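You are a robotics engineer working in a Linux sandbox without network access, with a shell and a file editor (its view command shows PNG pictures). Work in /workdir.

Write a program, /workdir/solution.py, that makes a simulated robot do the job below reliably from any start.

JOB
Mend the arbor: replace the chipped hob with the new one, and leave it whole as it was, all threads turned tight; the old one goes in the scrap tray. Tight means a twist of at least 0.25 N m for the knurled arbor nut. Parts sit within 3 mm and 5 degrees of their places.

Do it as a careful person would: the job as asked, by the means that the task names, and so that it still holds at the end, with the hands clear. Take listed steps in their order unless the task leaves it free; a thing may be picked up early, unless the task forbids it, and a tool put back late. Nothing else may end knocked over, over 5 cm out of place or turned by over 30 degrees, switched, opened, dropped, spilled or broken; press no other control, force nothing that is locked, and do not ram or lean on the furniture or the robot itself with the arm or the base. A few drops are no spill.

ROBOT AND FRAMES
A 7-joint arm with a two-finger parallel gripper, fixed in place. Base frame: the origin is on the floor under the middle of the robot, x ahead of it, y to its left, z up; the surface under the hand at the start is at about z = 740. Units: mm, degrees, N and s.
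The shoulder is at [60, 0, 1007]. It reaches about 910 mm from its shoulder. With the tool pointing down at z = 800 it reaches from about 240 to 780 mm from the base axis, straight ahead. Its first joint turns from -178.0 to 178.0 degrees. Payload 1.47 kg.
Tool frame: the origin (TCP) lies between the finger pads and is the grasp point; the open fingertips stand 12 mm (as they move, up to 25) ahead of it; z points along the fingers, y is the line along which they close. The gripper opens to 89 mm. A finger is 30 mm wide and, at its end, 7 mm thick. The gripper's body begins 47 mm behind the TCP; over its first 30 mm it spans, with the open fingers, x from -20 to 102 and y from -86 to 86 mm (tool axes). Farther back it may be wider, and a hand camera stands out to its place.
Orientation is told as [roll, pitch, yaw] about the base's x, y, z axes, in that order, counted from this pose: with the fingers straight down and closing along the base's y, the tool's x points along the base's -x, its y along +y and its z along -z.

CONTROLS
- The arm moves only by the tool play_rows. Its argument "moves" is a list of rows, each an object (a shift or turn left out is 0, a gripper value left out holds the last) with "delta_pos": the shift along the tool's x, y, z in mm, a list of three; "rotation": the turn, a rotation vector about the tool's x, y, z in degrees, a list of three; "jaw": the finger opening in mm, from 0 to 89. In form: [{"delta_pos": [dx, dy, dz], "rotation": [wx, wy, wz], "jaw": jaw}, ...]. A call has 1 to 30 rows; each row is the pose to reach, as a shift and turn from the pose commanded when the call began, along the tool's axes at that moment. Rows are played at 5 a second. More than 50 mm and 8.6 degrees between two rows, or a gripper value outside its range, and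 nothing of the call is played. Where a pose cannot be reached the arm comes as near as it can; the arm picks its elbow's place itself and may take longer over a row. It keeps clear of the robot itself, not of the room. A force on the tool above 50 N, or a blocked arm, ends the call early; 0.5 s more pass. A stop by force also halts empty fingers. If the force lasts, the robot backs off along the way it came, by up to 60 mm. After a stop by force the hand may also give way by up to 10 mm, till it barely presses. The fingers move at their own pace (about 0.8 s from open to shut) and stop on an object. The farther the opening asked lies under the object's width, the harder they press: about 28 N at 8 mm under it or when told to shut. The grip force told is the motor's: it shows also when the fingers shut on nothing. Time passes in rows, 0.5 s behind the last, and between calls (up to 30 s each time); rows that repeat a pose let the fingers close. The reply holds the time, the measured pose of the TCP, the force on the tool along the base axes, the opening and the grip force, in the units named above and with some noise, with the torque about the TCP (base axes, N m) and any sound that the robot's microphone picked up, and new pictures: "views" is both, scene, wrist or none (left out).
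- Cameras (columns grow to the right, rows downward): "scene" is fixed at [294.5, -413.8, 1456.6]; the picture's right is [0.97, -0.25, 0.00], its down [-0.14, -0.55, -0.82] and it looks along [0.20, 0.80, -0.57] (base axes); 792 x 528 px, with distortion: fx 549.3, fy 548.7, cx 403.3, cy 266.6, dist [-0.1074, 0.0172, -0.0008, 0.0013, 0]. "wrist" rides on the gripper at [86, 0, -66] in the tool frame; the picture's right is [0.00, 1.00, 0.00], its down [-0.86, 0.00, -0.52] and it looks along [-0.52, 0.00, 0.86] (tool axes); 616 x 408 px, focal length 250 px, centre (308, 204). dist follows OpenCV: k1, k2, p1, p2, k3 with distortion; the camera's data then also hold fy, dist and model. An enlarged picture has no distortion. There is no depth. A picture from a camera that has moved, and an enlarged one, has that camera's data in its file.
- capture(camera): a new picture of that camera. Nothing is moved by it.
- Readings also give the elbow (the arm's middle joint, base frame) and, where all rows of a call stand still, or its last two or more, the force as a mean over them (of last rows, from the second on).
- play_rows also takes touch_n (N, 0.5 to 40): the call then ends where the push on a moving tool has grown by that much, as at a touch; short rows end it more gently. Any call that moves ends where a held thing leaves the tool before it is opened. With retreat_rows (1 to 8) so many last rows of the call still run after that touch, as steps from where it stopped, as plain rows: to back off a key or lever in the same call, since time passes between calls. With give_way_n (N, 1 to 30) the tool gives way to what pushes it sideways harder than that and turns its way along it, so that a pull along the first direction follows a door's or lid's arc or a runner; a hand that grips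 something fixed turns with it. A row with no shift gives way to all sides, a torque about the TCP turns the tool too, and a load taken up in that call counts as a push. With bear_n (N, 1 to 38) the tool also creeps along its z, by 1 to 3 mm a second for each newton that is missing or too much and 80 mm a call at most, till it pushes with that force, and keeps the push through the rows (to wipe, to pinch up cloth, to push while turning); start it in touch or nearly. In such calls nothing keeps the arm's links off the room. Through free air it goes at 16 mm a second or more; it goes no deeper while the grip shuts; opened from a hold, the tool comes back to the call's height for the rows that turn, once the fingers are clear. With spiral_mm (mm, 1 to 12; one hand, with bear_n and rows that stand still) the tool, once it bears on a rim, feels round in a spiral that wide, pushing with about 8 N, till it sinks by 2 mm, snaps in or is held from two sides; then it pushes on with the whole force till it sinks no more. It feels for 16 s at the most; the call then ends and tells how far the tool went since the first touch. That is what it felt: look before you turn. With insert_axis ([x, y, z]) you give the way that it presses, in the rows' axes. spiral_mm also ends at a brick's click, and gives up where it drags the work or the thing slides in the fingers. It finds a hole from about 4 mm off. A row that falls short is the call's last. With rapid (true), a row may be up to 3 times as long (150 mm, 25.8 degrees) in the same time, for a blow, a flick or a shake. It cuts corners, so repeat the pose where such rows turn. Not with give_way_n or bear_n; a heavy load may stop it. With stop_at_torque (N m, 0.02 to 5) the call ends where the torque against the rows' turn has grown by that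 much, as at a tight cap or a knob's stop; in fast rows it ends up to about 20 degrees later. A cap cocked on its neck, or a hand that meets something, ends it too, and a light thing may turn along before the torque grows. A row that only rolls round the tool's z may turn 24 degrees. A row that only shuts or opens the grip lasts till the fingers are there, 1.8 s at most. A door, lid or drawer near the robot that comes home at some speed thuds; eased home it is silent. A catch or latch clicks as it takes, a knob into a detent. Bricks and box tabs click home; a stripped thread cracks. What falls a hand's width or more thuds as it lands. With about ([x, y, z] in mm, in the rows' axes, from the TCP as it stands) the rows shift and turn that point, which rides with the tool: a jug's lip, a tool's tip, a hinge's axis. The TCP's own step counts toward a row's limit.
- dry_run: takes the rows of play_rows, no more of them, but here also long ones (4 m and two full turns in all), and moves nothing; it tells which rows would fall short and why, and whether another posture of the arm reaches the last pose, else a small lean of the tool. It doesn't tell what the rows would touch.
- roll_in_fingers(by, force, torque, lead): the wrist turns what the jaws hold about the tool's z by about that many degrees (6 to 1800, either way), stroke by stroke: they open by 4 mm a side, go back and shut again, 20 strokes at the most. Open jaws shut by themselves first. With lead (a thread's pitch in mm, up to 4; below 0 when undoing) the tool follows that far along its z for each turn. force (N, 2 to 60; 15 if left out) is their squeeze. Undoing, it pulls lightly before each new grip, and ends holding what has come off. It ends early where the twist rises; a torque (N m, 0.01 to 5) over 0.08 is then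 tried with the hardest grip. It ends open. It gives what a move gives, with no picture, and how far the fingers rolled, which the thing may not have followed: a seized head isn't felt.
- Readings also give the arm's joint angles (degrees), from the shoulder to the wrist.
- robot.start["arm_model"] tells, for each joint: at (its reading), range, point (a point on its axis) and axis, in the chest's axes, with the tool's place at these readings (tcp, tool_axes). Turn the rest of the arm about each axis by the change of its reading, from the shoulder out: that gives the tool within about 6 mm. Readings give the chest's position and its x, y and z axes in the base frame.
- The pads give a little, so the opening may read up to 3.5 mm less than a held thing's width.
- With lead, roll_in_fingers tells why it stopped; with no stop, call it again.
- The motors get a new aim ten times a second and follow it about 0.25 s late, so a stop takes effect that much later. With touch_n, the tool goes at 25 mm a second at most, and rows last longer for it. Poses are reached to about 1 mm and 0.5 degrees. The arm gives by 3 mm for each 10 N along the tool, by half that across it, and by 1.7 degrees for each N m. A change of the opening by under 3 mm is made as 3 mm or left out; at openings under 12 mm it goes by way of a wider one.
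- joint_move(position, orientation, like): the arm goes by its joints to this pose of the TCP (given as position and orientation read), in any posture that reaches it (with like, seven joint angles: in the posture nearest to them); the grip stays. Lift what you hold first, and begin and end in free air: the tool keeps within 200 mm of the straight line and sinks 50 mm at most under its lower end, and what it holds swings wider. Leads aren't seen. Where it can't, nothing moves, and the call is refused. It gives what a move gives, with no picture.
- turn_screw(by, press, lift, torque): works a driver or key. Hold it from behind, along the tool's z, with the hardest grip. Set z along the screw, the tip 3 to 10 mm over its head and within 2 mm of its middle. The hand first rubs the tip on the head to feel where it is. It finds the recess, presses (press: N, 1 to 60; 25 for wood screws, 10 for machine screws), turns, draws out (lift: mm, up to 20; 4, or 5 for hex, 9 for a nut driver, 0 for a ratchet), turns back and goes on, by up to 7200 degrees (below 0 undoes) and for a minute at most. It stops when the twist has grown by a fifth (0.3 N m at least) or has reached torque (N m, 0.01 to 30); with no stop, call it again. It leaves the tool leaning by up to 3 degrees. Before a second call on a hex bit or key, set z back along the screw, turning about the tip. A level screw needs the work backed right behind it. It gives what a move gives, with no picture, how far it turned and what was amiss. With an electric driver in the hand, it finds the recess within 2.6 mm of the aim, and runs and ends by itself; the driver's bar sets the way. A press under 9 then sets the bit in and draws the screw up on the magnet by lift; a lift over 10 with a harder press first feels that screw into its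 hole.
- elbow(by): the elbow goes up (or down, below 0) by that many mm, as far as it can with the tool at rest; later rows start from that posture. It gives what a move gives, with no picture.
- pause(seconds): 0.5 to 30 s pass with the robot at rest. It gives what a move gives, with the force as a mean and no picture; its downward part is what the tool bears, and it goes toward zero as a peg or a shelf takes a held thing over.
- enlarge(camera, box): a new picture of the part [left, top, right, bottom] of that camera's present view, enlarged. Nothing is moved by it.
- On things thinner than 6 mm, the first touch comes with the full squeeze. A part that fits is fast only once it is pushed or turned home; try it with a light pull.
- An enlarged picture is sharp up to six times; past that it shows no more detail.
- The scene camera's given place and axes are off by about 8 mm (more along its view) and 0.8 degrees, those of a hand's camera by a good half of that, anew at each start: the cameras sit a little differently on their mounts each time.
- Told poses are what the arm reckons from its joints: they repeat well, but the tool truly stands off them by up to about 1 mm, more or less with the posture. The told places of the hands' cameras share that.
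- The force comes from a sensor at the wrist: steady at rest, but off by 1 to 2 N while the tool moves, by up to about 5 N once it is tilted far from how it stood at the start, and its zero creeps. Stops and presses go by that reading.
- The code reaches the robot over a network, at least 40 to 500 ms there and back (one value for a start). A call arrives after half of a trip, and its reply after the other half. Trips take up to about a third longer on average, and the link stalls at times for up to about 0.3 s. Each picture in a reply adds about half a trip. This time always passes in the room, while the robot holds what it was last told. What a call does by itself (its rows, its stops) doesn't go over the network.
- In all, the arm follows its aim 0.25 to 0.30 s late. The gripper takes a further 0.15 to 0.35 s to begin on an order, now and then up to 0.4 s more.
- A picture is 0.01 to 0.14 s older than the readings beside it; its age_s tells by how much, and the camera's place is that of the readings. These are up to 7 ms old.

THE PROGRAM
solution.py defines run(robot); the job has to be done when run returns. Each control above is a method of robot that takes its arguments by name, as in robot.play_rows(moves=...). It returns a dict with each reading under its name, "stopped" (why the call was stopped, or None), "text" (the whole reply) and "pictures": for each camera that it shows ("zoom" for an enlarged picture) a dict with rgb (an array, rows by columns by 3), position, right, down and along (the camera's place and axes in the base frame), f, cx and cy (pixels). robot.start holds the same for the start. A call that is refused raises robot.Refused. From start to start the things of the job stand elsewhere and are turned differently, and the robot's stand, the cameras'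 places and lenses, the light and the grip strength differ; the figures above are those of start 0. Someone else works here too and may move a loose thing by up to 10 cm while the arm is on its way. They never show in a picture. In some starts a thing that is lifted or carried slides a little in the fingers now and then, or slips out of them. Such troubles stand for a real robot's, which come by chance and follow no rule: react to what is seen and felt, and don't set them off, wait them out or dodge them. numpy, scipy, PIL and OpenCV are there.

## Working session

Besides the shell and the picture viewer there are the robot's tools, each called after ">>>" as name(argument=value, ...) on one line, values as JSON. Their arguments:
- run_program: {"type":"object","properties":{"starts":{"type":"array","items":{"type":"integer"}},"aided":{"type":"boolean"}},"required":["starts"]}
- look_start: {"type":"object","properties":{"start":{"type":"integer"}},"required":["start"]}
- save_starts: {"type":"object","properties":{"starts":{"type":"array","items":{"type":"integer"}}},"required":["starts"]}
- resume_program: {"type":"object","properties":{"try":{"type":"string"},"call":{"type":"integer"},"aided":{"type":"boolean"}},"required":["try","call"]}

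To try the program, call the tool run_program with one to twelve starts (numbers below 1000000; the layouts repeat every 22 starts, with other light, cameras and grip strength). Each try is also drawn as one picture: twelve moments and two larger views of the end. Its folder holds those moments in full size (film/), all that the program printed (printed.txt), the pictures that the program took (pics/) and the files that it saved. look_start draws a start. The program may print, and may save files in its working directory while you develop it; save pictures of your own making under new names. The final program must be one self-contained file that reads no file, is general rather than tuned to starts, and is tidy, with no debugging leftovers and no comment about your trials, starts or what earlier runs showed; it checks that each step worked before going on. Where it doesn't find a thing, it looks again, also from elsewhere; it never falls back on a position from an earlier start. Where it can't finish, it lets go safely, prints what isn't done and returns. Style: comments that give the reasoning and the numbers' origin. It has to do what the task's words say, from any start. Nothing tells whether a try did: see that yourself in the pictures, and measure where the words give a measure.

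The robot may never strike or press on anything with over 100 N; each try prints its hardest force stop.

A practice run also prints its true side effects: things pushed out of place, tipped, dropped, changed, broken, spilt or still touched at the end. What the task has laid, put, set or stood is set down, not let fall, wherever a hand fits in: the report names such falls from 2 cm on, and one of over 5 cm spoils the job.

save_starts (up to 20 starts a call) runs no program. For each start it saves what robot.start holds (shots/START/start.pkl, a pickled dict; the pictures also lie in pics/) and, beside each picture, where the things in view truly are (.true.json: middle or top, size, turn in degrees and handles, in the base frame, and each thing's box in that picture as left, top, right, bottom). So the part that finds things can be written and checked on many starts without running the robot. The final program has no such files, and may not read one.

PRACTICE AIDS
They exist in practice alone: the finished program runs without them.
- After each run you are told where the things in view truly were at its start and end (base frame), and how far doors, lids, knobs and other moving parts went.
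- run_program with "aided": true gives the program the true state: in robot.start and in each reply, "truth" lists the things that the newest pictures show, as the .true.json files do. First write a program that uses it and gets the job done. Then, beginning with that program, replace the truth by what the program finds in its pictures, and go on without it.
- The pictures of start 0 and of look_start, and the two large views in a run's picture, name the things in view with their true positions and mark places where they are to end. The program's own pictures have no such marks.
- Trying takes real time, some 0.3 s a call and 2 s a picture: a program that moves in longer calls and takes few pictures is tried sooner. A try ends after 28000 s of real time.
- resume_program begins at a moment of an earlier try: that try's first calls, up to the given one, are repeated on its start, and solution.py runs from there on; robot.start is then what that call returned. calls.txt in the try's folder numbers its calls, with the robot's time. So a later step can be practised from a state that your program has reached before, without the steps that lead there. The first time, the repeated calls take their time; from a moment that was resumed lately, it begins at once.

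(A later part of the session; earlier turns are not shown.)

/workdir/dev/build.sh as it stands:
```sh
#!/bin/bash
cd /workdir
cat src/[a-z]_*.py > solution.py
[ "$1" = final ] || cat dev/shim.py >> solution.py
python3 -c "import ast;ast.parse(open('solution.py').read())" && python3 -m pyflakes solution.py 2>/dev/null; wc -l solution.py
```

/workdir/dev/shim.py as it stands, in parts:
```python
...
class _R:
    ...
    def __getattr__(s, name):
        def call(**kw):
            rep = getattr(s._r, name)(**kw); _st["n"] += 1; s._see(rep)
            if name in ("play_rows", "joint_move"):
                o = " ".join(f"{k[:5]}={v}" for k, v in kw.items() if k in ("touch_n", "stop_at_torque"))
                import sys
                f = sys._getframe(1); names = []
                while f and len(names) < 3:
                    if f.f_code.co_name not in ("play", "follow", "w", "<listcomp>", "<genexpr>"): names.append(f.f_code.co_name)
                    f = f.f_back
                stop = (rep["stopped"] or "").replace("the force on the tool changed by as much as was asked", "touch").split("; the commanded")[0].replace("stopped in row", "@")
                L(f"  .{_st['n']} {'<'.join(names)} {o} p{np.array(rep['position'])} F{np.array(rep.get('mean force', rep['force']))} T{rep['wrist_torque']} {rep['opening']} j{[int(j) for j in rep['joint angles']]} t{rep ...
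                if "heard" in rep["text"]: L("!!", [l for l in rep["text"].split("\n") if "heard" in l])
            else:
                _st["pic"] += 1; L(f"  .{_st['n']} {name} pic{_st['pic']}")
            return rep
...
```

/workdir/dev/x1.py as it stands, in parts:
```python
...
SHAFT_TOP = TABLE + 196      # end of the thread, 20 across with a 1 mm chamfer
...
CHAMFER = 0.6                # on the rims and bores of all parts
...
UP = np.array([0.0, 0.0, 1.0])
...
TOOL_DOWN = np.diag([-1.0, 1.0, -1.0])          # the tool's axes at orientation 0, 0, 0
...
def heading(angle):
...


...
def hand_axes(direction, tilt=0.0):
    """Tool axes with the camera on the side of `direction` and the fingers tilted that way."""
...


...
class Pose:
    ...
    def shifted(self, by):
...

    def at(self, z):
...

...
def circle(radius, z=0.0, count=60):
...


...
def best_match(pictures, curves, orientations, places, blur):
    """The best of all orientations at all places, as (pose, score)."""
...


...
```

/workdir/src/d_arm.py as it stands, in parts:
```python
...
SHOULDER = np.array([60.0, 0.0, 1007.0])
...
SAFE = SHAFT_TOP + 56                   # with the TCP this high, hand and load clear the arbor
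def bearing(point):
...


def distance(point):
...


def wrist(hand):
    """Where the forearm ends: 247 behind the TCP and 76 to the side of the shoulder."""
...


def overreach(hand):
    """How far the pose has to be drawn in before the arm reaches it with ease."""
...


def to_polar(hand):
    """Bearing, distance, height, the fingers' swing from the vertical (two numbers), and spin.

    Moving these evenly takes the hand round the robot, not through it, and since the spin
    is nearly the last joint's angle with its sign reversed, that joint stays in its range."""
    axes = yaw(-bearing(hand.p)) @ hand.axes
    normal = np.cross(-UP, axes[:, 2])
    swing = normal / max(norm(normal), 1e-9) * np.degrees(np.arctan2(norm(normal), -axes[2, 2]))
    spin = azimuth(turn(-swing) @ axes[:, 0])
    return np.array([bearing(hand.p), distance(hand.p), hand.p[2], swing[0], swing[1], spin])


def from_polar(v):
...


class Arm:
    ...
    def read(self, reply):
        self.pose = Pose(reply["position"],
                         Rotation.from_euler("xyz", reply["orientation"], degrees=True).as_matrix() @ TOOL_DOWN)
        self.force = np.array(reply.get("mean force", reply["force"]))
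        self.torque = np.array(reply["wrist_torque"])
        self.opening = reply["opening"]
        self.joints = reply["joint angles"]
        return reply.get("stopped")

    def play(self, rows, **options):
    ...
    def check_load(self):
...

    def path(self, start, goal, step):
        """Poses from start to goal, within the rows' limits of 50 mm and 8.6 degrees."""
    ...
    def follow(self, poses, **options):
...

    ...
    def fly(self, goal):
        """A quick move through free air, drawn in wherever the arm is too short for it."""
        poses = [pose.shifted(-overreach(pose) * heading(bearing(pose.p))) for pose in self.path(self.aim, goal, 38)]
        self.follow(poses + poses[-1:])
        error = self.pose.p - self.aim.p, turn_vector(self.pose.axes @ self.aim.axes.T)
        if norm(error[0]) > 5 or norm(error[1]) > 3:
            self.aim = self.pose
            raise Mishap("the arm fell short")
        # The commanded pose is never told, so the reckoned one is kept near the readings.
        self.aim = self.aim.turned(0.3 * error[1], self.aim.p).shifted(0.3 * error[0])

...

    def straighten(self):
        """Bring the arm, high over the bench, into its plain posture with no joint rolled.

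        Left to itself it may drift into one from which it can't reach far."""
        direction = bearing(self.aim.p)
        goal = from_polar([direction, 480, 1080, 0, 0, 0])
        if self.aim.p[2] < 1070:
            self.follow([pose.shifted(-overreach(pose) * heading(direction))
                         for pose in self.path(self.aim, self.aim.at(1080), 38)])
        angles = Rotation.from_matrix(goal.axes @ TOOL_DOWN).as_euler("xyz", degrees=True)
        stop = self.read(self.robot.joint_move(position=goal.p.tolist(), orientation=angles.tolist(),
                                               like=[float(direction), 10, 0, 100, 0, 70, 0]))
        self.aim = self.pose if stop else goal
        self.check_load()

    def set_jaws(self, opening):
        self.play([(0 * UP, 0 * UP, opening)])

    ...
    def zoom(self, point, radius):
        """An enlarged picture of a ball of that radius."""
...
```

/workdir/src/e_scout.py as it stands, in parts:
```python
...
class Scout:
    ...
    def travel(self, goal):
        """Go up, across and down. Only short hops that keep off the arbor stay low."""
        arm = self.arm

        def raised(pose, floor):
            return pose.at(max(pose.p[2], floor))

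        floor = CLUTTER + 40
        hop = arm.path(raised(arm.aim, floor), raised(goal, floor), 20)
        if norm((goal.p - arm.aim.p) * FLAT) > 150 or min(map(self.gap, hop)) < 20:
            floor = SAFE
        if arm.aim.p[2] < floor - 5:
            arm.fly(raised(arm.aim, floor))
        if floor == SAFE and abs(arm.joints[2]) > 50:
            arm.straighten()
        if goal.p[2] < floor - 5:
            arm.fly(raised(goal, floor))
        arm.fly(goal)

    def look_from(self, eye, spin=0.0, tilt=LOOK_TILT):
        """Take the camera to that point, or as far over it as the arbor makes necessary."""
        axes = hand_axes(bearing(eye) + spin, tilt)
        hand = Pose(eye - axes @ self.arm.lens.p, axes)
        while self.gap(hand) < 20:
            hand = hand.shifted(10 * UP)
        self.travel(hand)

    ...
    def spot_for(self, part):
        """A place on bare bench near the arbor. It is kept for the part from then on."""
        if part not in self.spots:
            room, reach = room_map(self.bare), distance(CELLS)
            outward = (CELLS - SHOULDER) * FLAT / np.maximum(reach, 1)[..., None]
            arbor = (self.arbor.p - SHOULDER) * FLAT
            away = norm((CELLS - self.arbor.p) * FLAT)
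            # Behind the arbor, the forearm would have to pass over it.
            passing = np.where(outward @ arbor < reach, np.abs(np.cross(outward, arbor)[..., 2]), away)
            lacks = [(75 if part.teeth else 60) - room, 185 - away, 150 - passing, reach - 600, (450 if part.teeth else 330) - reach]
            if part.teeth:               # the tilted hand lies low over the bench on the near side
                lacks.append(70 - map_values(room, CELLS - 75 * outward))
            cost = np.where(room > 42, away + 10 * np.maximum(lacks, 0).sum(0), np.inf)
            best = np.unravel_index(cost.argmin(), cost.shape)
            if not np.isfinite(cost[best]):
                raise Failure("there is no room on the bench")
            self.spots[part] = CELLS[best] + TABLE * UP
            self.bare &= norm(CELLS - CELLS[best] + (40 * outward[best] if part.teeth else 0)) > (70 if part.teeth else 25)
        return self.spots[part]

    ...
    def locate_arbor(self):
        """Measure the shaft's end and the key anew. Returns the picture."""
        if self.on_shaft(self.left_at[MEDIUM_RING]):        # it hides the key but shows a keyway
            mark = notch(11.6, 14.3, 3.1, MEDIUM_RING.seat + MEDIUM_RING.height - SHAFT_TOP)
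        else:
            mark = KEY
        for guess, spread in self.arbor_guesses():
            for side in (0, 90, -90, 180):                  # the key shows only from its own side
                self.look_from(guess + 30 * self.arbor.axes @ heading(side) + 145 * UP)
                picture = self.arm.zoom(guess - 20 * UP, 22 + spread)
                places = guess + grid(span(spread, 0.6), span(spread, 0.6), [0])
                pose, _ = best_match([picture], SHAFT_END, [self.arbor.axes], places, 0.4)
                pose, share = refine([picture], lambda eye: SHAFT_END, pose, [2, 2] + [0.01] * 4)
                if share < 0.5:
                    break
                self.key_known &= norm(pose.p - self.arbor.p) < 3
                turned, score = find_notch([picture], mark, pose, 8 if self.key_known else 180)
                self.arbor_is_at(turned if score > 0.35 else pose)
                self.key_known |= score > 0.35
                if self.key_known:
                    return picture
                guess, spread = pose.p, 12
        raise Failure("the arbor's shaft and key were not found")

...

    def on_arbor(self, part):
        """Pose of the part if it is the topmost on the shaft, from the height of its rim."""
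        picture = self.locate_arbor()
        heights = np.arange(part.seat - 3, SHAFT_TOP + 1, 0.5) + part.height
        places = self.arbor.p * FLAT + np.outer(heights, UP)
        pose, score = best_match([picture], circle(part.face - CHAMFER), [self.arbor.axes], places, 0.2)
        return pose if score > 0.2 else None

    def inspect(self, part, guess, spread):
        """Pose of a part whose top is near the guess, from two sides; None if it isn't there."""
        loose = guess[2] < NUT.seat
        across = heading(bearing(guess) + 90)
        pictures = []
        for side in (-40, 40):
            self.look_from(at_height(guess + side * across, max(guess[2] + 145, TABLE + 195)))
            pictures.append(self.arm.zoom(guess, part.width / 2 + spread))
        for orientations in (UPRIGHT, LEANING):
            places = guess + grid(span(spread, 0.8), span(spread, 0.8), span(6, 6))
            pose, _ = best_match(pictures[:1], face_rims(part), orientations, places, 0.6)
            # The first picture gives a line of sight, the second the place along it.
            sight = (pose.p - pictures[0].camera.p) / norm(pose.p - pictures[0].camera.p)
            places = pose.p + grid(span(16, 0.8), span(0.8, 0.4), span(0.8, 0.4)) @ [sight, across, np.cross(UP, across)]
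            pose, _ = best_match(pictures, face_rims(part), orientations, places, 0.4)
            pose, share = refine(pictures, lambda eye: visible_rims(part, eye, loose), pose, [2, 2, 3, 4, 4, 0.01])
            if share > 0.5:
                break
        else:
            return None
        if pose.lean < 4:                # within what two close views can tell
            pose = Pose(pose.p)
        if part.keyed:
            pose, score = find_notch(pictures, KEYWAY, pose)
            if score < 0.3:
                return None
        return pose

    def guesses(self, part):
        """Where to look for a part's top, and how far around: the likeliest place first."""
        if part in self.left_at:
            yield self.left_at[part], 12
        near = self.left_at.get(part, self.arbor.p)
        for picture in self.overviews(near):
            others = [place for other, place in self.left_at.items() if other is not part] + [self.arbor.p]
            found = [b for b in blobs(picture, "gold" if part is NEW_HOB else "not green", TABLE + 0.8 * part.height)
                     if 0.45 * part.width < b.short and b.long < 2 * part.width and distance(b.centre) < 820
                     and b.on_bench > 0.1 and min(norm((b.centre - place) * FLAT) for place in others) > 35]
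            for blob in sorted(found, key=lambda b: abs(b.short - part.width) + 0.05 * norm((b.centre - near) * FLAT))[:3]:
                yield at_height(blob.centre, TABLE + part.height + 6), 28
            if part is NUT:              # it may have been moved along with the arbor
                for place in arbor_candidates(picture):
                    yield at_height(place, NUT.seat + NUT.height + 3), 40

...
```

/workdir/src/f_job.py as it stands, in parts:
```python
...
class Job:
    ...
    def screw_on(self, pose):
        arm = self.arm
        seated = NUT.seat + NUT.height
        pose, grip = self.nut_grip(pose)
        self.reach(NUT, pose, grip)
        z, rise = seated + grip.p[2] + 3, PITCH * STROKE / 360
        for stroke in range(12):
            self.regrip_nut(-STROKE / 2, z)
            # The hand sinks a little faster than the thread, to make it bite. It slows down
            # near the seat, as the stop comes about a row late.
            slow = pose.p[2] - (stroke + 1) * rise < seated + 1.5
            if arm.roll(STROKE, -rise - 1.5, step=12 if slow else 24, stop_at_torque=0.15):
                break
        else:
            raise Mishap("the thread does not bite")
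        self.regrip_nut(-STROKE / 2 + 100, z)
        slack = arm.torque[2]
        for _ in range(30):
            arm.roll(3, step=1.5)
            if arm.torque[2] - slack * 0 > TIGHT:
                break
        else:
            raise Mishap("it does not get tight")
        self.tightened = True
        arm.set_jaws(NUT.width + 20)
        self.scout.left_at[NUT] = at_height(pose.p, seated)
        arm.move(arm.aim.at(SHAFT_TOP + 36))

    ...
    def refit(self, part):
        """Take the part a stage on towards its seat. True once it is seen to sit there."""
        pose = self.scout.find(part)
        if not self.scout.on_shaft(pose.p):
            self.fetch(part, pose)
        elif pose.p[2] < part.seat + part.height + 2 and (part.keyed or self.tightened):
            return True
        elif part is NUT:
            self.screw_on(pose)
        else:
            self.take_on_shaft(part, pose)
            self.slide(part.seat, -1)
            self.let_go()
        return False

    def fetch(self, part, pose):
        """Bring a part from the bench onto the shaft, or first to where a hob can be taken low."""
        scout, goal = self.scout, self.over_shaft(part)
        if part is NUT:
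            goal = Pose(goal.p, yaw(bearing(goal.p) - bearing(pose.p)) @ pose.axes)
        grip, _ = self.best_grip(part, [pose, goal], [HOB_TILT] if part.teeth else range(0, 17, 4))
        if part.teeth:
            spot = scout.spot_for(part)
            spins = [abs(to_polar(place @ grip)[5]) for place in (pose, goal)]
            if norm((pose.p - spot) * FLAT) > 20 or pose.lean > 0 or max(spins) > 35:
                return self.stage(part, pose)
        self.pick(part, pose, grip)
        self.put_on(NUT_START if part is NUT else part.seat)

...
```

```bash
cd /workdir && ls runs/009_start0/pics | head -8; cat runs/009_start0/pics/*2_zoom.json | head -c 600; echo; head -5 runs/009_start0/calls.txt; for s in 0 6 15 20; do grep -h '^\* \(calibrate\|inspect nut\|load\|on_arbor\|tray\|inspect new\)' runs/009_start$s/log.txt | head -n 15 | cut -c1-150 | sed 's/turn.*err/err/'; echo; done
```

```text
000_scene.json
000_scene.png
000_wrist.json
000_wrist.png
004_wrist.json
004_wrist.png
006_zoom.json
006_zoom.png
{"position": [635.0, 284.0, 1090.8], "right": [0.4434, -0.8963, 0.0022], "down": [-0.8795, -0.4347, 0.194], "along": [-0.1729, -0.088, -0.981], "f": 987.3, "cx": 584.4, "cy": 395.5, "age_s": 0.044}{"position": [708.5, -93.7, 935.1], "right": [-0.1436, -0.9897, 0.0008], "down": [-0.9705, 0.1409, 0.1957], "along": [-0.1937, 0.0273, -0.9807], "f": 579.0, "cx": 465.5, "cy": 317.5, "age_s": 0.019}{"position": [711.8, -102.7, 934.7], "right": [-0.1525, -0.9883, -0.0048], "down": [-0.9692, 0.1486, 0.1966], "along": [-0.1936, 0.0346, -0.9805], "f": 574.7, "cx": 462.0, "cy": 320.1, "age_s": 0.041}{"pos
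1 3.5 s joint_move
2 5.3 s play_rows
3 5.4 s capture
4 7.2 s play_rows
5 7.3 s enlarge
* calibrate True [ 1.3  3.8 -7.7] [0.1 0.  0.1] [615.3 318.1 936. ] [616.0, 318.0, 838.0]
* inspect nut [615.3 318.1 946. ] p[615.3 317.9 944.7] lean 0.0 err[-0.7 -0.1 -1.3] yaw99.0 tilt 0
* load nut shift [-0.4  0.1  0.1] err[ 0.6  0.2 -2. ] yaw173.4 tilt 0
* on_arbor medium ring p[615.1 317.9 928. ] lean 0.0 err[-0.9 -0.1  2. ] yaw-0.3 tilt 0
* load medium ring shift [-0.3 -0.6  3.2] err[-1.   0.  -1.3] yaw0.1 tilt 0
* on_arbor bush p[615.  318.1 911.5] lean 0.0 err[-1.   0.1  1.5] yaw0.9 tilt 0
* load bush shift [-0.  -0.3  1.7] err[-1.3 -0.  -0.5] yaw0.1 tilt 0
* on_arbor long ring p[615.  318.  885.5] lean 0.0 err[-1.  -0.   5.5] yaw0.2 tilt 0
* load long ring shift [-0.  -0.4  6.5] err[-1.4  0.4 -0.5] yaw0.4 tilt 0
* on_arbor chipped hob truth ([616.0, 318.0, 838.0], 171.0, 0)

* calibrate True [-2.9  2.5  4.3] [-0.   0.1 -0.2] [532.8 406.6 936. ] [533.0, 406.0, 838.0]
* inspect nut [532.8 406.6 946. ] p[532.5 406.3 946. ] lean 0.0 err[-0.5  0.3  0. ] yaw21.0 tilt 0
* load nut shift [-0.4 -0.1  0.3] err[-0.4  0.1  0.8] yaw116.0 tilt 0
* on_arbor medium ring p[532.6 406.  926.5] lean 0.0 err[-0.4 -0.   0.5] yaw0.1 tilt 0
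* load medium ring shift [ 0.1 -0.1  0.5] err[-0.4 -0.1  0.7] yaw0.1 tilt 0
* on_arbor bush p[532.9 406.2 911. ] lean 0.0 err[-0.1  0.2  1. ] yaw-0.2 tilt 0
* load bush shift [-0.1  0.1  0.2] err[0.1 0.2 0.5] yaw0.2 tilt 0
* on_arbor long ring truth ([533.0, 406.0, 869.0], -111.0, 0)

* calibrate True [-2.4  2.7  7.1] [ 0.1 -0.2  0.2] [ 400.6 -376.5  936. ] [401.0, -378.0, 838.0]
* inspect nut [ 400.6 -376.5  946. ] p[ 400.5 -376.3  945.5] lean 0.0 err[-0.5  1.7 -0.5] yaw178.0 tilt 0
* load nut shift [-0.2 -0.  -0.2] err[-0.7  1.3  0. ] yaw171.8 tilt 0
* on_arbor medium ring p[ 399.9 -376.5  926. ] lean 0.0 err[-1.1  1.5  0. ] yaw-0.2 tilt 0
* load medium ring shift [ 1.1 -0.1  0.7] err[ 0.2  1.  -0.5] yaw-0.4 tilt 0

* calibrate True [ 1.7  5.7 -7.9] [-0.5  0.1  0.1] [564.9 459.9 936. ] [565.0, 459.0, 838.0]
* inspect nut [564.9 459.9 946. ] p[564.9 459.7 946. ] lean 0.0 err[-0.1  0.7 -0. ] yaw39.0 tilt 0
* load nut shift [0.1 0.1 0.2] err[ 0.2  0.9 -0.1] yaw134.2 tilt 0
* on_arbor medium ring p[565.2 459.6 927.5] lean 0.0 err[ 0.2 -0.4  1.5] yaw-0.6 tilt 0
* load medium ring shift [-0.7  0.3  1.2] err[ 0.4 -0.3 -0.2] yaw0.5 tilt 0
* on_arbor bush p[565. 460. 912.] lean 0.0 err[ 0. -0.  2.] yaw0.1 tilt 0
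* load bush shift [-0.8 -0.2  2.3] err[-0.5 -0.2 -0.8] yaw-0.3 tilt 0
* on_arbor long ring p[565.1 459.3 884.5] lean 0.0 err[ 0.1 -0.7  4.5] yaw-0.8 tilt 0
* load long ring shift [-0.7 -0.   4.7] err[-0.2  0.3 -0.3] yaw-0.2 tilt 0
* on_arbor chipped hob p[565.1 459.8 859.5] lean 0.0 err[0.1 0.8 1.5] yaw-0.7 tilt 0
* load chipped hob shift [-1.  -0.3  1. ] err[0.3 0.9 0.9] yaw-0.7 tilt 0
* tray [666.4 290.  770. ] [676.0, 292.0, 755.0]
* tray [680.2 288.8 770. ] [676.0, 292.0, 755.0]
* inspect new hob [241.3 521.2 786. ] p[238.5 518.  791.9] lean 0.0 err[ 0.5  1.  -0.1] yaw-0.3 tilt 0
* load new hob shift [-0.1  0.1  0.2] err[ 0.2  0.8 -0.4] yaw0.2 tilt 0
```

```bash
cd /workdir && python3 - <<'EOF'
def sub(p,a,b):
    s=open(p).read(); assert s.count(a)==1,(p,a,s.count(a)); open(p,'w').write(s.replace(a,b))
A='src/d_arm.py'; S='src/e_scout.py'; J='src/f_job.py'
sub(A,'''        self.joints = reply["joint angles"]
''','''        self.joints = reply["joint angles"]
        self.elbow = np.array(reply["elbow"])
''')
sub(A,'''for it."""
        poses = [pose.shifted''','''for it."""
        # An elbow that hangs to one side makes the first joint whirl towards its limit
        # when the upper arm passes through the vertical.
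        if abs(np.cross(heading(bearing(wrist(self.pose))), self.elbow - SHOULDER)[2]) > 25:
            self.read(self.robot.elbow(by=300))
        poses = [pose.shifted''')
s=open(A).read(); a=s.index('    def straighten'); b=s.index('    def set_jaws')
s=s[:a]+'''    def straighten(self):
        """Bring the arm, high over the bench, into its plain posture with no joint rolled."""
        direction = bearing(self.aim.p)
        goal = from_polar([direction, 480, 1080, 0, 0, 0])
        if self.aim.p[2] < 1070:
            self.follow([drawn_in(pose) for pose in self.path(self.aim, self.aim.at(1080), 38)])
        angles = Rotation.from_matrix(goal.axes @ TOOL_DOWN).as_euler("xyz", degrees=True)
        try:
            stop = self.read(self.robot.joint_move(position=goal.p.tolist(), orientation=angles.tolist(),
                                                   like=[float(direction), 0, 0, 100, 0, 80, 0]))
        except self.robot.Refused:
            return self.fly(goal)
        self.aim = self.pose if stop else goal
        self.check_load()

'''+s[b:]
s=s.replace('poses = [pose.shifted(-overreach(pose) * heading(bearing(pose.p))) for pose in','poses = [drawn_in(pose) for pose in')
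s=s.replace('''def to_polar(hand):''','''def drawn_in(hand):
    return hand.shifted(-overreach(hand) * heading(bearing(hand.p)))


def to_polar(hand):''')
open(A,'w').write(s)
sub(S,'''        if floor == SAFE and abs(arm.joints[2]) > 50:''','''        if floor == SAFE and abs(arm.joints[2]) > 100:''')
sub(S,'''        axes = hand_axes(bearing(eye) + spin, tilt)
''','''        eye = eye + max(0, 350 - distance(eye)) * heading(bearing(eye))     # the arm can't fold tighter
        axes = hand_axes(bearing(eye) + spin, tilt)
''')
sub(S,'(450 if part.teeth else 330)','(450 if part.teeth else 370)')
sub(S,'distance(b.centre) < 820','250 < distance(b.centre) < 820')
s=open(S).read(); a=s.index('    def on_arbor'); b=s.index('    def inspect')
s=s[:a]+'''    def on_arbor(self, part):
        """Pose of the part if it is the topmost on the shaft. Its height shows from the side."""
        self.locate_arbor()
        seat = self.arbor.at(part.seat + part.height)
        places = seat.p + np.outer(np.arange(-4, SHAFT_TOP - part.seat + 1, 0.4), UP)
        for side in (90, -90):
            self.look_from(self.arbor.p + 80 * heading(bearing(seat.p) + side) + 140 * UP)
            picture = self.arm.zoom(places.mean(0), 30 + 0.2 * (SHAFT_TOP - part.seat))
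            rims = np.concatenate([circle(part.face - CHAMFER), circle(part.face, -CHAMFER)])
            pose, score = best_match([picture], rims, [seat.axes], places, 0.3)
            if score > 0.25:
                return seat if pose.p[2] < seat.p[2] + 2 else pose
        return None

'''+s[b:]
s=s.replace('''"""Measure the shaft's end and the key anew. Returns the picture."""''','''"""Measure the shaft's end and the key anew."""''').replace('''                if self.key_known:
                    return picture
''','''                if self.key_known:
                    return
''')
open(S,'w').write(s)
sub(J,'pose.lean > 0 or','pose.lean > 2 or')
sub(J,'''        slack = arm.torque[2]
''','')
sub(J,' - slack * 0 >',' >')
sub(J,'pose.p[2] < part.seat + part.height + 2 and (part.keyed or self.tightened)','pose.p[2] < part.seat + part.height + (1 if part.keyed else 2.8) and (part.keyed or self.tightened)')
sub('dev/shim.py','if name in ("play_rows", "joint_move"):','if name in ("play_rows", "joint_move", "elbow"):')
sub('dev/shim.py','''{'<'.join(names)} {o}''','''{name if name != 'play_rows' else ''}{'<'.join(names)} {o}''')
EOF
cat > dev/sm.sh <<'EOF'
#!/bin/bash
# summary of a run's log: only the noteworthy lines
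for d in "$@"; do echo "### $d"; grep -h '^!!\|^== end\|^\* wriggle\|Traceback\|Error' $d/log.txt | cut -c1-160 | head -n 30; done
EOF
chmod +x dev/sm.sh; dev/build.sh
```

```text
1354 solution.py
```

>>> run_program(starts=[0,6,15,17], aided=true)

```text
start 0: the program ran to its end; ended at 371 s after 222 calls; force stops 0; side effects: none; picture: runs/012_start0/film.png
truly, at the start (base frame, mm): milling arbor middle [616.0, 318.0, 838.0], turned -99.0 degrees; short spacing ring middle [616.0, 318.0, 812.0], turned 171.0 degrees; hob middle [450.0, 509.0, 772.0], turned -128.0 degrees; long spacing ring middle [616.0, 318.0, 869.0], turned 171.0 degrees; running bush middle [616.0, 318.0, 895.0], turned 171.0 degrees; medium spacing ring middle [616.0, 318.0, 918.0], turned 171.0 degrees; knurled arbor nut middle [616.0, 318.0, 936.0], turned -99.0 degrees; chipped hob middle [616.0, 318.0, 838.0], turned 171.0 degrees; scrap tray top [593.0, 89.0, 744.0], turned -67.0 degrees
truly, at the end (base frame, mm): milling arbor middle [616.0, 318.0, 838.0], turned -99.0 degrees; short spacing ring middle [616.0, 318.0, 812.0], turned 171.0 degrees; hob middle [450.0, 509.0, 772.0], turned -128.0 degrees; long spacing ring middle [458.0, 84.0, 751.0], turned 140.0 degrees; running bush middle [373.0, 460.0, 755.0], turned -164.0 degrees; medium spacing ring middle [366.0, 212.0, 748.0], turned 156.0 degrees; knurled arbor nut middle [458.0, 224.0, 750.0], turned -147.0 degrees; chipped hob middle [616.0, 318.0, 838.0], turned 171.0 degrees; scrap tray top [593.0, 89.0, 744.0], turned -67.0 degrees
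truly, parts that move: brown postal box left lid wing turns from 90 (shut) to 0 (open) degrees: 0 at the start, 0 to 0 on the way, 0 at the end; brown postal box left back ear turns from 90 (shut) to 0 (open) degrees: 0 at the start, 0 to 0 on the way, 0 at the end; brown postal box left side turns from 90 (shut) to 0 (open) degrees: 0 at the start, 0 to 0 on the way, 0 at the end; brown postal box back wall turns from 90 (shut) to 0 (open) degrees: -0 at the start, -0 to -0 on the way, -0 at the end; brown postal box left front ear turns from 90 (shut) to 0 (open) degrees: 0 at the start, 0 to 0 on the way, 0 at the end; brown postal box lid flap turns from 90 (shut) to 0 (open) degrees: 0 at the start, 0 to 0 on the way, 0 at the end; brown postal box lid turns from 90 (shut) to 0 (open) degrees: 0 at the start, 0 to 0 on the way, 0 at the end
Stopped: the chipped hob was not found.
Not done: remove the chipped hob, refit the new hob, refit the long ring, refit the bush, refit the medium ring, refit the nut

start 6: the program ran to its end; ended at 557 s after 330 calls; force stops 0; side effects: none; picture: runs/012_start6/film.png
truly, at the start (base frame, mm): milling arbor middle [533.0, 406.0, 838.0], turned -21.0 degrees; short spacing ring middle [533.0, 406.0, 812.0], turned -111.0 degrees; hob middle [234.0, 444.0, 760.0], turned 40.0 degrees; long spacing ring middle [533.0, 406.0, 869.0], turned -111.0 degrees; running bush middle [533.0, 406.0, 895.0], turned -111.0 degrees; medium spacing ring middle [533.0, 406.0, 918.0], turned -111.0 degrees; knurled arbor nut middle [533.0, 406.0, 936.0], turned -21.0 degrees; chipped hob middle [533.0, 406.0, 838.0], turned -111.0 degrees; scrap tray top [669.0, 225.0, 744.0], turned -55.0 degrees
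truly, at the end (base frame, mm): milling arbor middle [533.0, 406.0, 838.0], turned -21.0 degrees; short spacing ring middle [533.0, 406.0, 812.0], turned -111.0 degrees; hob middle [533.0, 406.0, 838.0], turned -112.0 degrees; long spacing ring middle [484.0, 128.0, 751.0], turned -113.0 degrees; running bush middle [408.0, 204.0, 755.0], turned -120.0 degrees; medium spacing ring middle [553.0, 175.0, 748.0], turned -133.0 degrees; knurled arbor nut middle [349.0, 432.0, 750.0], turned -28.0 degrees; chipped hob middle [666.0, 229.0, 764.0], turned -120.0 degrees; scrap tray top [669.0, 225.0, 744.0], turned -55.0 degrees; urethane spring middle [480.0, 198.0, 770.0], turned -64.0 degrees; scrap tray middle [669.0, 225.0, 755.0], turned -55.0 degrees
Stopped: the new hob was not found.
Not done: refit the new hob, refit the long ring, refit the bush, refit the medium ring, refit the nut

start 15: the program ran to its end; ended at 338 s after 210 calls; force stops 0; side effects: none; picture: runs/012_start15/film.png
truly, at the start (base frame, mm): milling arbor middle [401.0, -378.0, 838.0], turned -178.0 degrees; short spacing ring middle [401.0, -378.0, 812.0], turned 92.0 degrees; hob middle [524.0, -221.0, 767.0], turned 44.0 degrees; long spacing ring middle [401.0, -378.0, 869.0], turned 92.0 degrees; running bush middle [401.0, -378.0, 895.0], turned 92.0 degrees; medium spacing ring middle [401.0, -378.0, 918.0], turned 92.0 degrees; knurled arbor nut middle [401.0, -378.0, 936.0], turned -178.0 degrees; chipped hob middle [401.0, -378.0, 838.0], turned 92.0 degrees; scrap tray top [342.0, -655.0, 744.0], turned -123.0 degrees; urethane spring middle [297.0, -488.0, 770.0], turned -143.0 degrees
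truly, at the end (base frame, mm): milling arbor middle [401.0, -378.0, 838.0], turned -178.0 degrees; short spacing ring middle [401.0, -378.0, 812.0], turned 92.0 degrees; hob middle [524.0, -221.0, 767.0], turned 44.0 degrees; long spacing ring middle [152.0, -521.0, 751.0], turned 62.0 degrees; running bush middle [485.0, -141.0, 755.0], turned 121.0 degrees; medium spacing ring middle [236.0, -534.0, 748.0], turned 55.0 degrees; knurled arbor nut middle [417.0, -194.0, 750.0], turned 164.0 degrees; chipped hob middle [401.0, -378.0, 838.0], turned 92.0 degrees; scrap tray top [342.0, -655.0, 744.0], turned -123.0 degrees
Stopped: the chipped hob was not found.
Not done: remove the chipped hob, refit the new hob, refit the long ring, refit the bush, refit the medium ring, refit the nut

start 17: the program ran to its end; ended at 361 s after 203 calls; force stops 0; side effects: none; picture: runs/012_start17/film.png
truly, at the start (base frame, mm): milling arbor middle [567.0, 423.0, 838.0], turned -71.0 degrees; short spacing ring middle [567.0, 423.0, 812.0], turned -161.0 degrees; hob middle [319.0, 492.0, 763.0], turned 70.0 degrees; long spacing ring middle [567.0, 423.0, 869.0], turned -161.0 degrees; running bush middle [567.0, 423.0, 895.0], turned -161.0 degrees; medium spacing ring middle [567.0, 423.0, 918.0], turned -161.0 degrees; knurled arbor nut middle [567.0, 423.0, 936.0], turned -71.0 degrees; chipped hob middle [567.0, 423.0, 838.0], turned -161.0 degrees; scrap tray top [748.0, 269.0, 744.0], turned -39.0 degrees
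truly, at the end (base frame, mm): milling arbor middle [567.0, 423.0, 838.0], turned -71.0 degrees; short spacing ring middle [567.0, 423.0, 812.0], turned -161.0 degrees; hob middle [319.0, 492.0, 763.0], turned 70.0 degrees; long spacing ring middle [401.0, 220.0, 751.0], turned -167.0 degrees; running bush middle [496.0, 184.0, 755.0], turned -173.0 degrees; medium spacing ring middle [613.0, 228.0, 748.0], turned -179.0 degrees; knurled arbor nut middle [473.0, 264.0, 750.0], turned -134.0 degrees; chipped hob middle [567.0, 423.0, 838.0], turned -161.0 degrees; scrap tray top [748.0, 269.0, 744.0], turned -39.0 degrees; urethane spring middle [541.0, 241.0, 770.0], turned -64.0 degrees; scrap tray middle [748.0, 269.0, 755.0], turned -39.0 degrees
Stopped: the chipped hob was not found.
Not done: remove the chipped hob, refit the new hob, refit the long ring, refit the bush, refit the medium ring, refit the nut
```

```bash
cd /workdir; ls; ls runs | tail -20; wc -l src/*; cat src/a_head.py src/b_vision.py
```

```text
dev
list.py
list2.py
pics
runs
shots
solution.py
src
start0
005_start0
006_start0
007_start0
007_start1
008_start0
008_start1
008_start13
008_start2
008_start6
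008_start8
009_start0
009_start15
009_start20
009_start6
010_start15
011_start15
012_start0
012_start15
012_start17
012_start6
  154 src/a_head.py
  195 src/b_vision.py
   83 src/c_colour.py
  243 src/d_arm.py
  300 src/e_scout.py
  309 src/f_job.py
 1284 total
"""Replace the chipped hob of the milling arbor.

From the top, the arbor carries a knurled nut, a medium ring, a bush, a long ring, the hob
and a short ring that can stay. All but the nut have a keyway for the shaft's long key.
The parts are taken off and parked on bare bench, the hobs are changed, and the stack is
rebuilt and screwed tight. Everything is located with the hand camera just before it is
touched, and every part is measured again in the fingers, where it may have slid.

Units are mm, degrees and N, in the base frame unless a comment says otherwise.
"""
from dataclasses import dataclass

import cv2
import numpy as np
from scipy.optimize import least_squares
from scipy.spatial.transform import Rotation

# ---------------------------------------------------------------- the work

TABLE = 740.0                # bench top, from the robot's description
CLUTTER = TABLE + 65         # over all loose things on the bench; the tallest is 60 high

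# Sizes of the arbor and its parts, as measured with the hand camera and by touch.
BASE_TOP = TABLE + 15        # the blue foot plate, 170 x 130
SHAFT_TOP = TABLE + 196      # end of the thread, 20 across with a 1 mm chamfer
KEY_TOP = TABLE + 174        # rounded end of the key, 5.8 wide, out to radius 13.8
CHAMFER = 0.6                # on the rims and bores of all parts
PITCH = 1.5                  # right-hand thread; the nut engages by about 7 mm
TRAY_FLOOR, TRAY_RIM = TABLE + 4, TABLE + 30    # the red tray, 150 x 130


@dataclass(frozen=True)
class Part:
    """A ring-shaped part. Its frame lies in the middle of its top face, x to the keyway."""
    name: str
    width: float             # between the jaws
    face: float              # radius of the turned rim (for a hob: of its hub)
    bore: float              # radius of the bore
    height: float
    seat: float              # height of its underside on the arbor
    hold: float              # height of the pads' middle over its underside
    mantle: float = 0        # how far down from the top it is a plain cylinder
    teeth: int = 0
    keyed: bool = True


# The fingertips reach 19 mm past the pads' middle, so a hold of 21 keeps them off whatever
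# the part stands on. The long ring is held higher: it sits so deep on the shaft that the
# palm would else meet the shaft's end.
NUT = Part("nut", 38, 19, 10.3, 20, TABLE + 186, 21, mantle=17, keyed=False)
MEDIUM_RING = Part("medium ring", 36, 18, 11.1, 16, TABLE + 170, 21.5, mantle=16)
BUSH = Part("bush", 48, 24, 11.1, 30, TABLE + 140, 24, mantle=30)
LONG_RING = Part("long ring", 36, 18, 11.1, 22, TABLE + 118, 30.5, mantle=22)
OLD_HOB = Part("chipped hob", 53, 18, 11.1, 40, TABLE + 78, 30, teeth=10)
NEW_HOB = Part("new hob", 53, 18, 11.1, 40, TABLE + 78, 30, teeth=10)
SPACERS = (MEDIUM_RING, BUSH, LONG_RING)        # from the top down

# The hob sits too deep for a grip from above. With the hand tilted by this much, the
# shaft passes between the palm and the camera.
HOB_TILT = 48.0


class Failure(Exception):
    """A step did not work and no remedy is left."""


class Mishap(Failure):
    """A step went wrong in a way that a new look and another try may mend."""


# ---------------------------------------------------------------- geometry

UP = np.array([0.0, 0.0, 1.0])
FLAT = np.array([1.0, 1.0, 0.0])
TOOL_DOWN = np.diag([-1.0, 1.0, -1.0])          # the tool's axes at orientation 0, 0, 0


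def norm(v):
    return np.linalg.norm(v, axis=-1)


def wrap(angle):
    return (angle + 180) % 360 - 180


def turn(vector):
    """Matrix of a rotation vector."""
    return Rotation.from_rotvec(vector, degrees=True).as_matrix()


def turn_vector(matrix):
    return Rotation.from_matrix(matrix).as_rotvec(degrees=True)


def yaw(angle):
    return turn(UP * angle)


def heading(angle):
    return yaw(angle)[:, 0]


def azimuth(v):
    return np.degrees(np.arctan2(v[1], v[0]))


def at_height(point, z):
    return np.array([point[0], point[1], z], float)


def hand_axes(direction, tilt=0.0):
    """Tool axes with the camera on the side of `direction` and the fingers tilted that way."""
    return yaw(direction) @ turn([0, -tilt, 0]) @ yaw(180) @ TOOL_DOWN


def grid(*axes):
    """All combinations of the given values, one to a row."""
    return np.stack(np.meshgrid(*axes, indexing="ij"), -1).reshape(-1, len(axes))


def span(half, step):
    count = int(np.ceil(half / step))
    return np.arange(-count, count + 1) * step


class Pose:
    """A place and a set of axes."""

    def __init__(self, p, axes=np.eye(3)):
        self.p, self.axes = np.array(p, float), axes

    def __matmul__(self, other):
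        if isinstance(other, Pose):
            return Pose(self @ other.p, self.axes @ other.axes)
        return self.p + np.asarray(other, float) @ self.axes.T

    def inverse(self):
        return Pose(-self.p @ self.axes, self.axes.T)

    def shifted(self, by):
        return Pose(self.p + by, self.axes)

    def at(self, z):
        return Pose(at_height(self.p, z), self.axes)

    def turned(self, vector, about):
        rotation = turn(vector)
        return Pose(about + rotation @ (self.p - about), rotation @ self.axes)

    @property
    def lean(self):
        return np.degrees(np.arccos(np.clip(self.axes[2, 2], -1, 1)))


# ---------------------------------------------------------------- pictures

class Picture:
    """A picture with its camera. `mount` corrects the told camera pose, in its own axes."""

    def __init__(self, data, mount=Pose([0, 0, 0])):
        self.told = Pose(data["position"], np.stack([data[k] for k in ("right", "down", "along")], 1))
        self.camera = self.told @ mount
        self.focal = np.array([data["f"], data.get("fy", data["f"])])
        self.centre = np.array([data["cx"], data["cy"]])
        self.distortion = data.get("dist")
        self.size = np.array(data["rgb"].shape[1::-1])
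        # Logarithms make an edge in shadow count as much as one in full light.
        self.log = np.log(cv2.GaussianBlur(data["rgb"].astype(np.float32), (0, 0), 0.7) + 10)
        self.edge_maps = {}

    def project(self, points):
        local = (points - self.camera.p) @ self.camera.axes
        xy = local[..., :2] / np.maximum(local[..., 2:], 1e-3)
        if self.distortion is not None:         # radial terms only; the others are tiny
            r2 = np.minimum((xy ** 2).sum(-1, keepdims=True), 1.5)
            xy = xy * (1 + self.distortion[0] * r2 + self.distortion[1] * r2 ** 2)
        return self.centre + self.focal * xy

    def sample(self, image, points, outside=0):
        """Values of an image of this picture's size at a 2-D array of points in space."""
        pixels = np.clip(self.project(points), -9, 9999).astype(np.float32)
        return cv2.remap(image, pixels, None, cv2.INTER_LINEAR, borderValue=[outside] * 3)

    def pixel_size(self, point):
        return ((point - self.camera.p) @ self.camera.axes[:, 2]) / self.focal[0]

    def edge_map(self, blur):
        """Edge directions as doubled angles, so that dark-light and light-dark agree.

        Each edge is scaled to a crest of about 1; steps of under 8 % fade out."""
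        blur = round(max(blur, 0.6), 1)
        if blur not in self.edge_maps:
            smooth = cv2.GaussianBlur(self.log, (0, 0), blur)
            gx, gy = cv2.Sobel(smooth, -1, 1, 0) / 8, cv2.Sobel(smooth, -1, 0, 1) / 8
            xx, yy, xy = (gx * gx).mean(2), (gy * gy).mean(2), (gx * gy).mean(2)
            window = np.ones((2 * int(1.5 * blur + 1) + 1,) * 2, np.uint8)
            crest = cv2.dilate(xx + yy, window) + (0.08 / (2.5 * np.hypot(blur, 1))) ** 2
            self.edge_maps[blur] = np.dstack([(xx - yy) / crest, 2 * xy / crest]).astype(np.float32)
        return self.edge_maps[blur]

    def normals(self, points, tangents):
        """Unit normals, in the picture, of curves in space."""
        along = self.project(points + 0.1 * tangents) - self.project(points)
        return along[..., ::-1] * [1, -1] / np.maximum(norm(along), 1e-9)[..., None]

    def match(self, curves, axes, places, blur):
        """How well the curves lie on edges (0 to 1) with their origin at each of the places."""
        points, tangents = curves[:, 0] @ axes.T, curves[:, 1] @ axes.T
        middle = places.mean(0)
        nx, ny = self.normals(middle + points, tangents).T
        wanted = np.stack([nx * nx - ny * ny, 2 * nx * ny], 1) / len(points)
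        edges = self.edge_map(blur / self.pixel_size(middle))
        return np.concatenate([
            np.tensordot(self.sample(edges, chunk[:, None] + points), wanted, 2)
            for chunk in np.array_split(places, len(places) // 5000 + 1)])

    def nearest_edges(self, curves, pose, reach):
        """For each curve point the edge near it: its pixel, and its normal times a weight."""
        points, tangents = pose @ curves[:, 0], curves[:, 1] @ pose.axes.T
        across = np.cross(tangents, pose.axes[:, 2])
        steps = span(reach + 0.5, 0.1)
        line = points[:, None] + steps[:, None] * across[:, None]
        profile = sum(self.sample(self.log, line + side * tangents[:, None]) for side in (-0.4, 0, 0.4)) / 3
        slope = norm(profile[:, 4:] - profile[:, :-4])
        before, here, after, steps = slope[:, :-2], slope[:, 1:-1], slope[:, 2:], steps[3:-3]
        merit = ((here >= before) & (here > after)) * np.minimum(here, 0.3) * np.exp(-0.5 * (steps / reach) ** 2)
        best = np.arange(len(points)), merit.argmax(1)
        bend = np.minimum(before[best] - 2 * here[best] + after[best], -1e-6)
        offset = steps[best[1]] + np.clip(0.05 * (before[best] - after[best]) / bend, -0.05, 0.05)
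        pixels = self.project(points + offset[:, None] * across)
        weight = np.minimum(merit[best] / 0.12, 1) * ((pixels > 12) & (pixels < self.size - 12)).all(1)
        return pixels, self.normals(points, tangents) * self.pixel_size(pose.p), weight


# Curves are arrays of (point, tangent) in the frame of a part.

def circle(radius, z=0.0, count=60):
    angle = (np.arange(count) + 0.5) * 2 * np.pi / count
    outward = np.stack([np.cos(angle), np.sin(angle), 0 * angle], 1)
    return np.stack([radius * outward + z * UP, np.cross(UP, outward)], 1)


def notch(inner, outer, half_width, z=0.0):
    """The two flanks and the end of a keyway or key."""
    flanks = [[[x, y, z], [1, 0, 0]] for x in np.linspace(inner, outer - 0.4, 6) for y in (-half_width, half_width)]
    end = [[[outer, y, z], [0, 1, 0]] for y in np.linspace(-0.8, 0.8, 6) * half_width]
    return np.array(flanks + end, float)


KEYWAY = notch(11.6, 14.3, 3.1)
KEY = notch(11.6, 13.8, 2.9, KEY_TOP - 2 - SHAFT_TOP)       # widest 2 mm under its tip
SHAFT_END = np.concatenate([circle(9), circle(10, -1)])


def face_rims(part):
    """The two rims of the top face, which show from every side."""
    return np.concatenate([circle(part.face - CHAMFER), circle(part.bore + CHAMFER)])


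def visible_rims(part, eye, loose):
    """All rims that an eye at this point of the part's frame sees.

    The lower rims fix the part's lean, but only show if it is off the arbor (`loose`)."""
    def facing(curves, normal_out, normal_up):
        normal = normal_out * np.cross(curves[:, 1], UP) + normal_up * UP
        ray = eye - curves[:, 0]
        return curves[(normal * ray).sum(1) > 0.3 * norm(normal) * norm(ray)]

    rims = [face_rims(part), facing(circle(part.face, -CHAMFER), 1, 1), facing(circle(part.bore, -CHAMFER), -1, 1)]
    if loose:
        bottom = CHAMFER - part.height
        deep = circle(part.bore, bottom)
        at_mouth = deep[:, 0] + (eye - deep[:, 0]) * -bottom / max(eye[2] - bottom, 1)
        rims.append(deep[norm(at_mouth[:, :2]) < part.bore - 0.7])
        if part.mantle:
            rims.append(facing(circle(part.face, CHAMFER - part.mantle), 1, 0))
    return np.concatenate(rims)


def best_match(pictures, curves, orientations, places, blur):
    """The best of all orientations at all places, as (pose, score)."""
    scores = np.array([np.mean([p.match(curves, axes, places, blur) for p in pictures], 0) for axes in orientations])
    i, j = np.unravel_index(scores.argmax(), scores.shape)
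    return Pose(places[j], orientations[i]), scores[i, j]


def refine(pictures, curves_of, pose, freedom, axes=np.eye(3), reaches=(1.2, 0.7, 0.4, 0.3)):
    """Pull curves onto the nearest edges. Returns the pose and the share of points on edges.

    `curves_of(eye)` gives the curves seen from a point. `freedom` says how far the pose
    may well be off: three shifts and three turns along the given axes."""
    def moved(x):
        return pose.turned(axes @ x[3:], pose.p).shifted(axes @ x[:3])

    def gaps(x):
        now = moved(x)
        return np.concatenate([((p.project(now @ c[:, 0]) - pixels) * normals).sum(1)
                               for p, c, (pixels, normals, _) in zip(pictures, curves, edges)])

    x = np.zeros(6)
    for reach in reaches:
        curves = [curves_of(moved(x).inverse() @ p.camera.p) for p in pictures]
        edges = [p.nearest_edges(c, moved(x), reach) for p, c in zip(pictures, curves)]
        weight = np.concatenate([e[2] for e in edges])
        # The arctangent keeps stray edges, such as those of shadows, from pulling hard.
        x = least_squares(lambda x: np.r_[weight * np.arctan(gaps(x) / (0.4 * reach)), 2 * x / freedom], x).x
    return moved(x), np.mean((np.abs(gaps(x)) < 0.2) & (weight > 0.3))


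def fit_in_fingers(picture, part, hand, expected):
    """Pose of a held part, and the share of its rims that was seen.

    Between flat pads it can only slide along them and turn about the closing line."""
    def leaning(pose, half, step):
        return [turn(hand.axes[:, 1] * angle) @ pose.axes for angle in span(half, step)]

    def rims(eye):
        return visible_rims(part, eye, loose=True)

    slides = grid(span(10, 0.7), [0], span(14, 0.7)) @ hand.axes.T
    pose, _ = best_match([picture], rims(expected.inverse() @ picture.camera.p), leaning(expected, 21, 3),
                         expected.p + slides, 0.5)
    # The distance along the line of sight shows only in the size, so it needs a finer search.
    sight = (pose.p - picture.camera.p) / norm(pose.p - picture.camera.p)
    steps = grid(span(8, 0.8), span(1, 0.25), span(0.9, 0.3))
    slides = steps @ np.array([sight, np.cross(sight, hand.axes[:, 1]), hand.axes[:, 1]])
    pose, _ = best_match([picture], rims(pose.inverse() @ picture.camera.p), leaning(pose, 6, 1.5),
                         pose.p + slides, 0.15)
    return refine([picture], rims, pose, [2, 1, 2, 0.3, 3, 0.3], hand.axes, reaches=(0.4, 0.3))


def find_notch(pictures, curves, pose, within=180):
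    """Turn the pose about its z till the dark notch fits. Returns the pose and a score."""
    angles = span(within, 1.0)
    z = curves[0, 0, 2]
    probes = np.array([[[12.9, y + dy, z] for dy in (-0.4, 0, 0.4)] for y in (-4.6, -1.5, 1.5, 4.6)])
    scores = []
    for angle in angles:
        axes, merit = pose.axes @ yaw(angle), []
        for picture in pictures:
            left, inside_left, inside_right, right = picture.sample(picture.log, pose.p + probes @ axes.T).mean(1)
            contrast = min(norm(left - inside_left), norm(right - inside_right))
            merit.append(picture.match(curves, axes, pose.p[None], 0.3)[0] * (0.5 + min(contrast, 0.5)))
        scores.append(np.mean(merit))
    pose = Pose(pose.p, pose.axes @ yaw(angles[np.argmax(scores)]))
    pose, _ = refine(pictures, lambda eye: curves, pose, [1e-3] * 5 + [3], pose.axes)
    return pose, max(scores)
```

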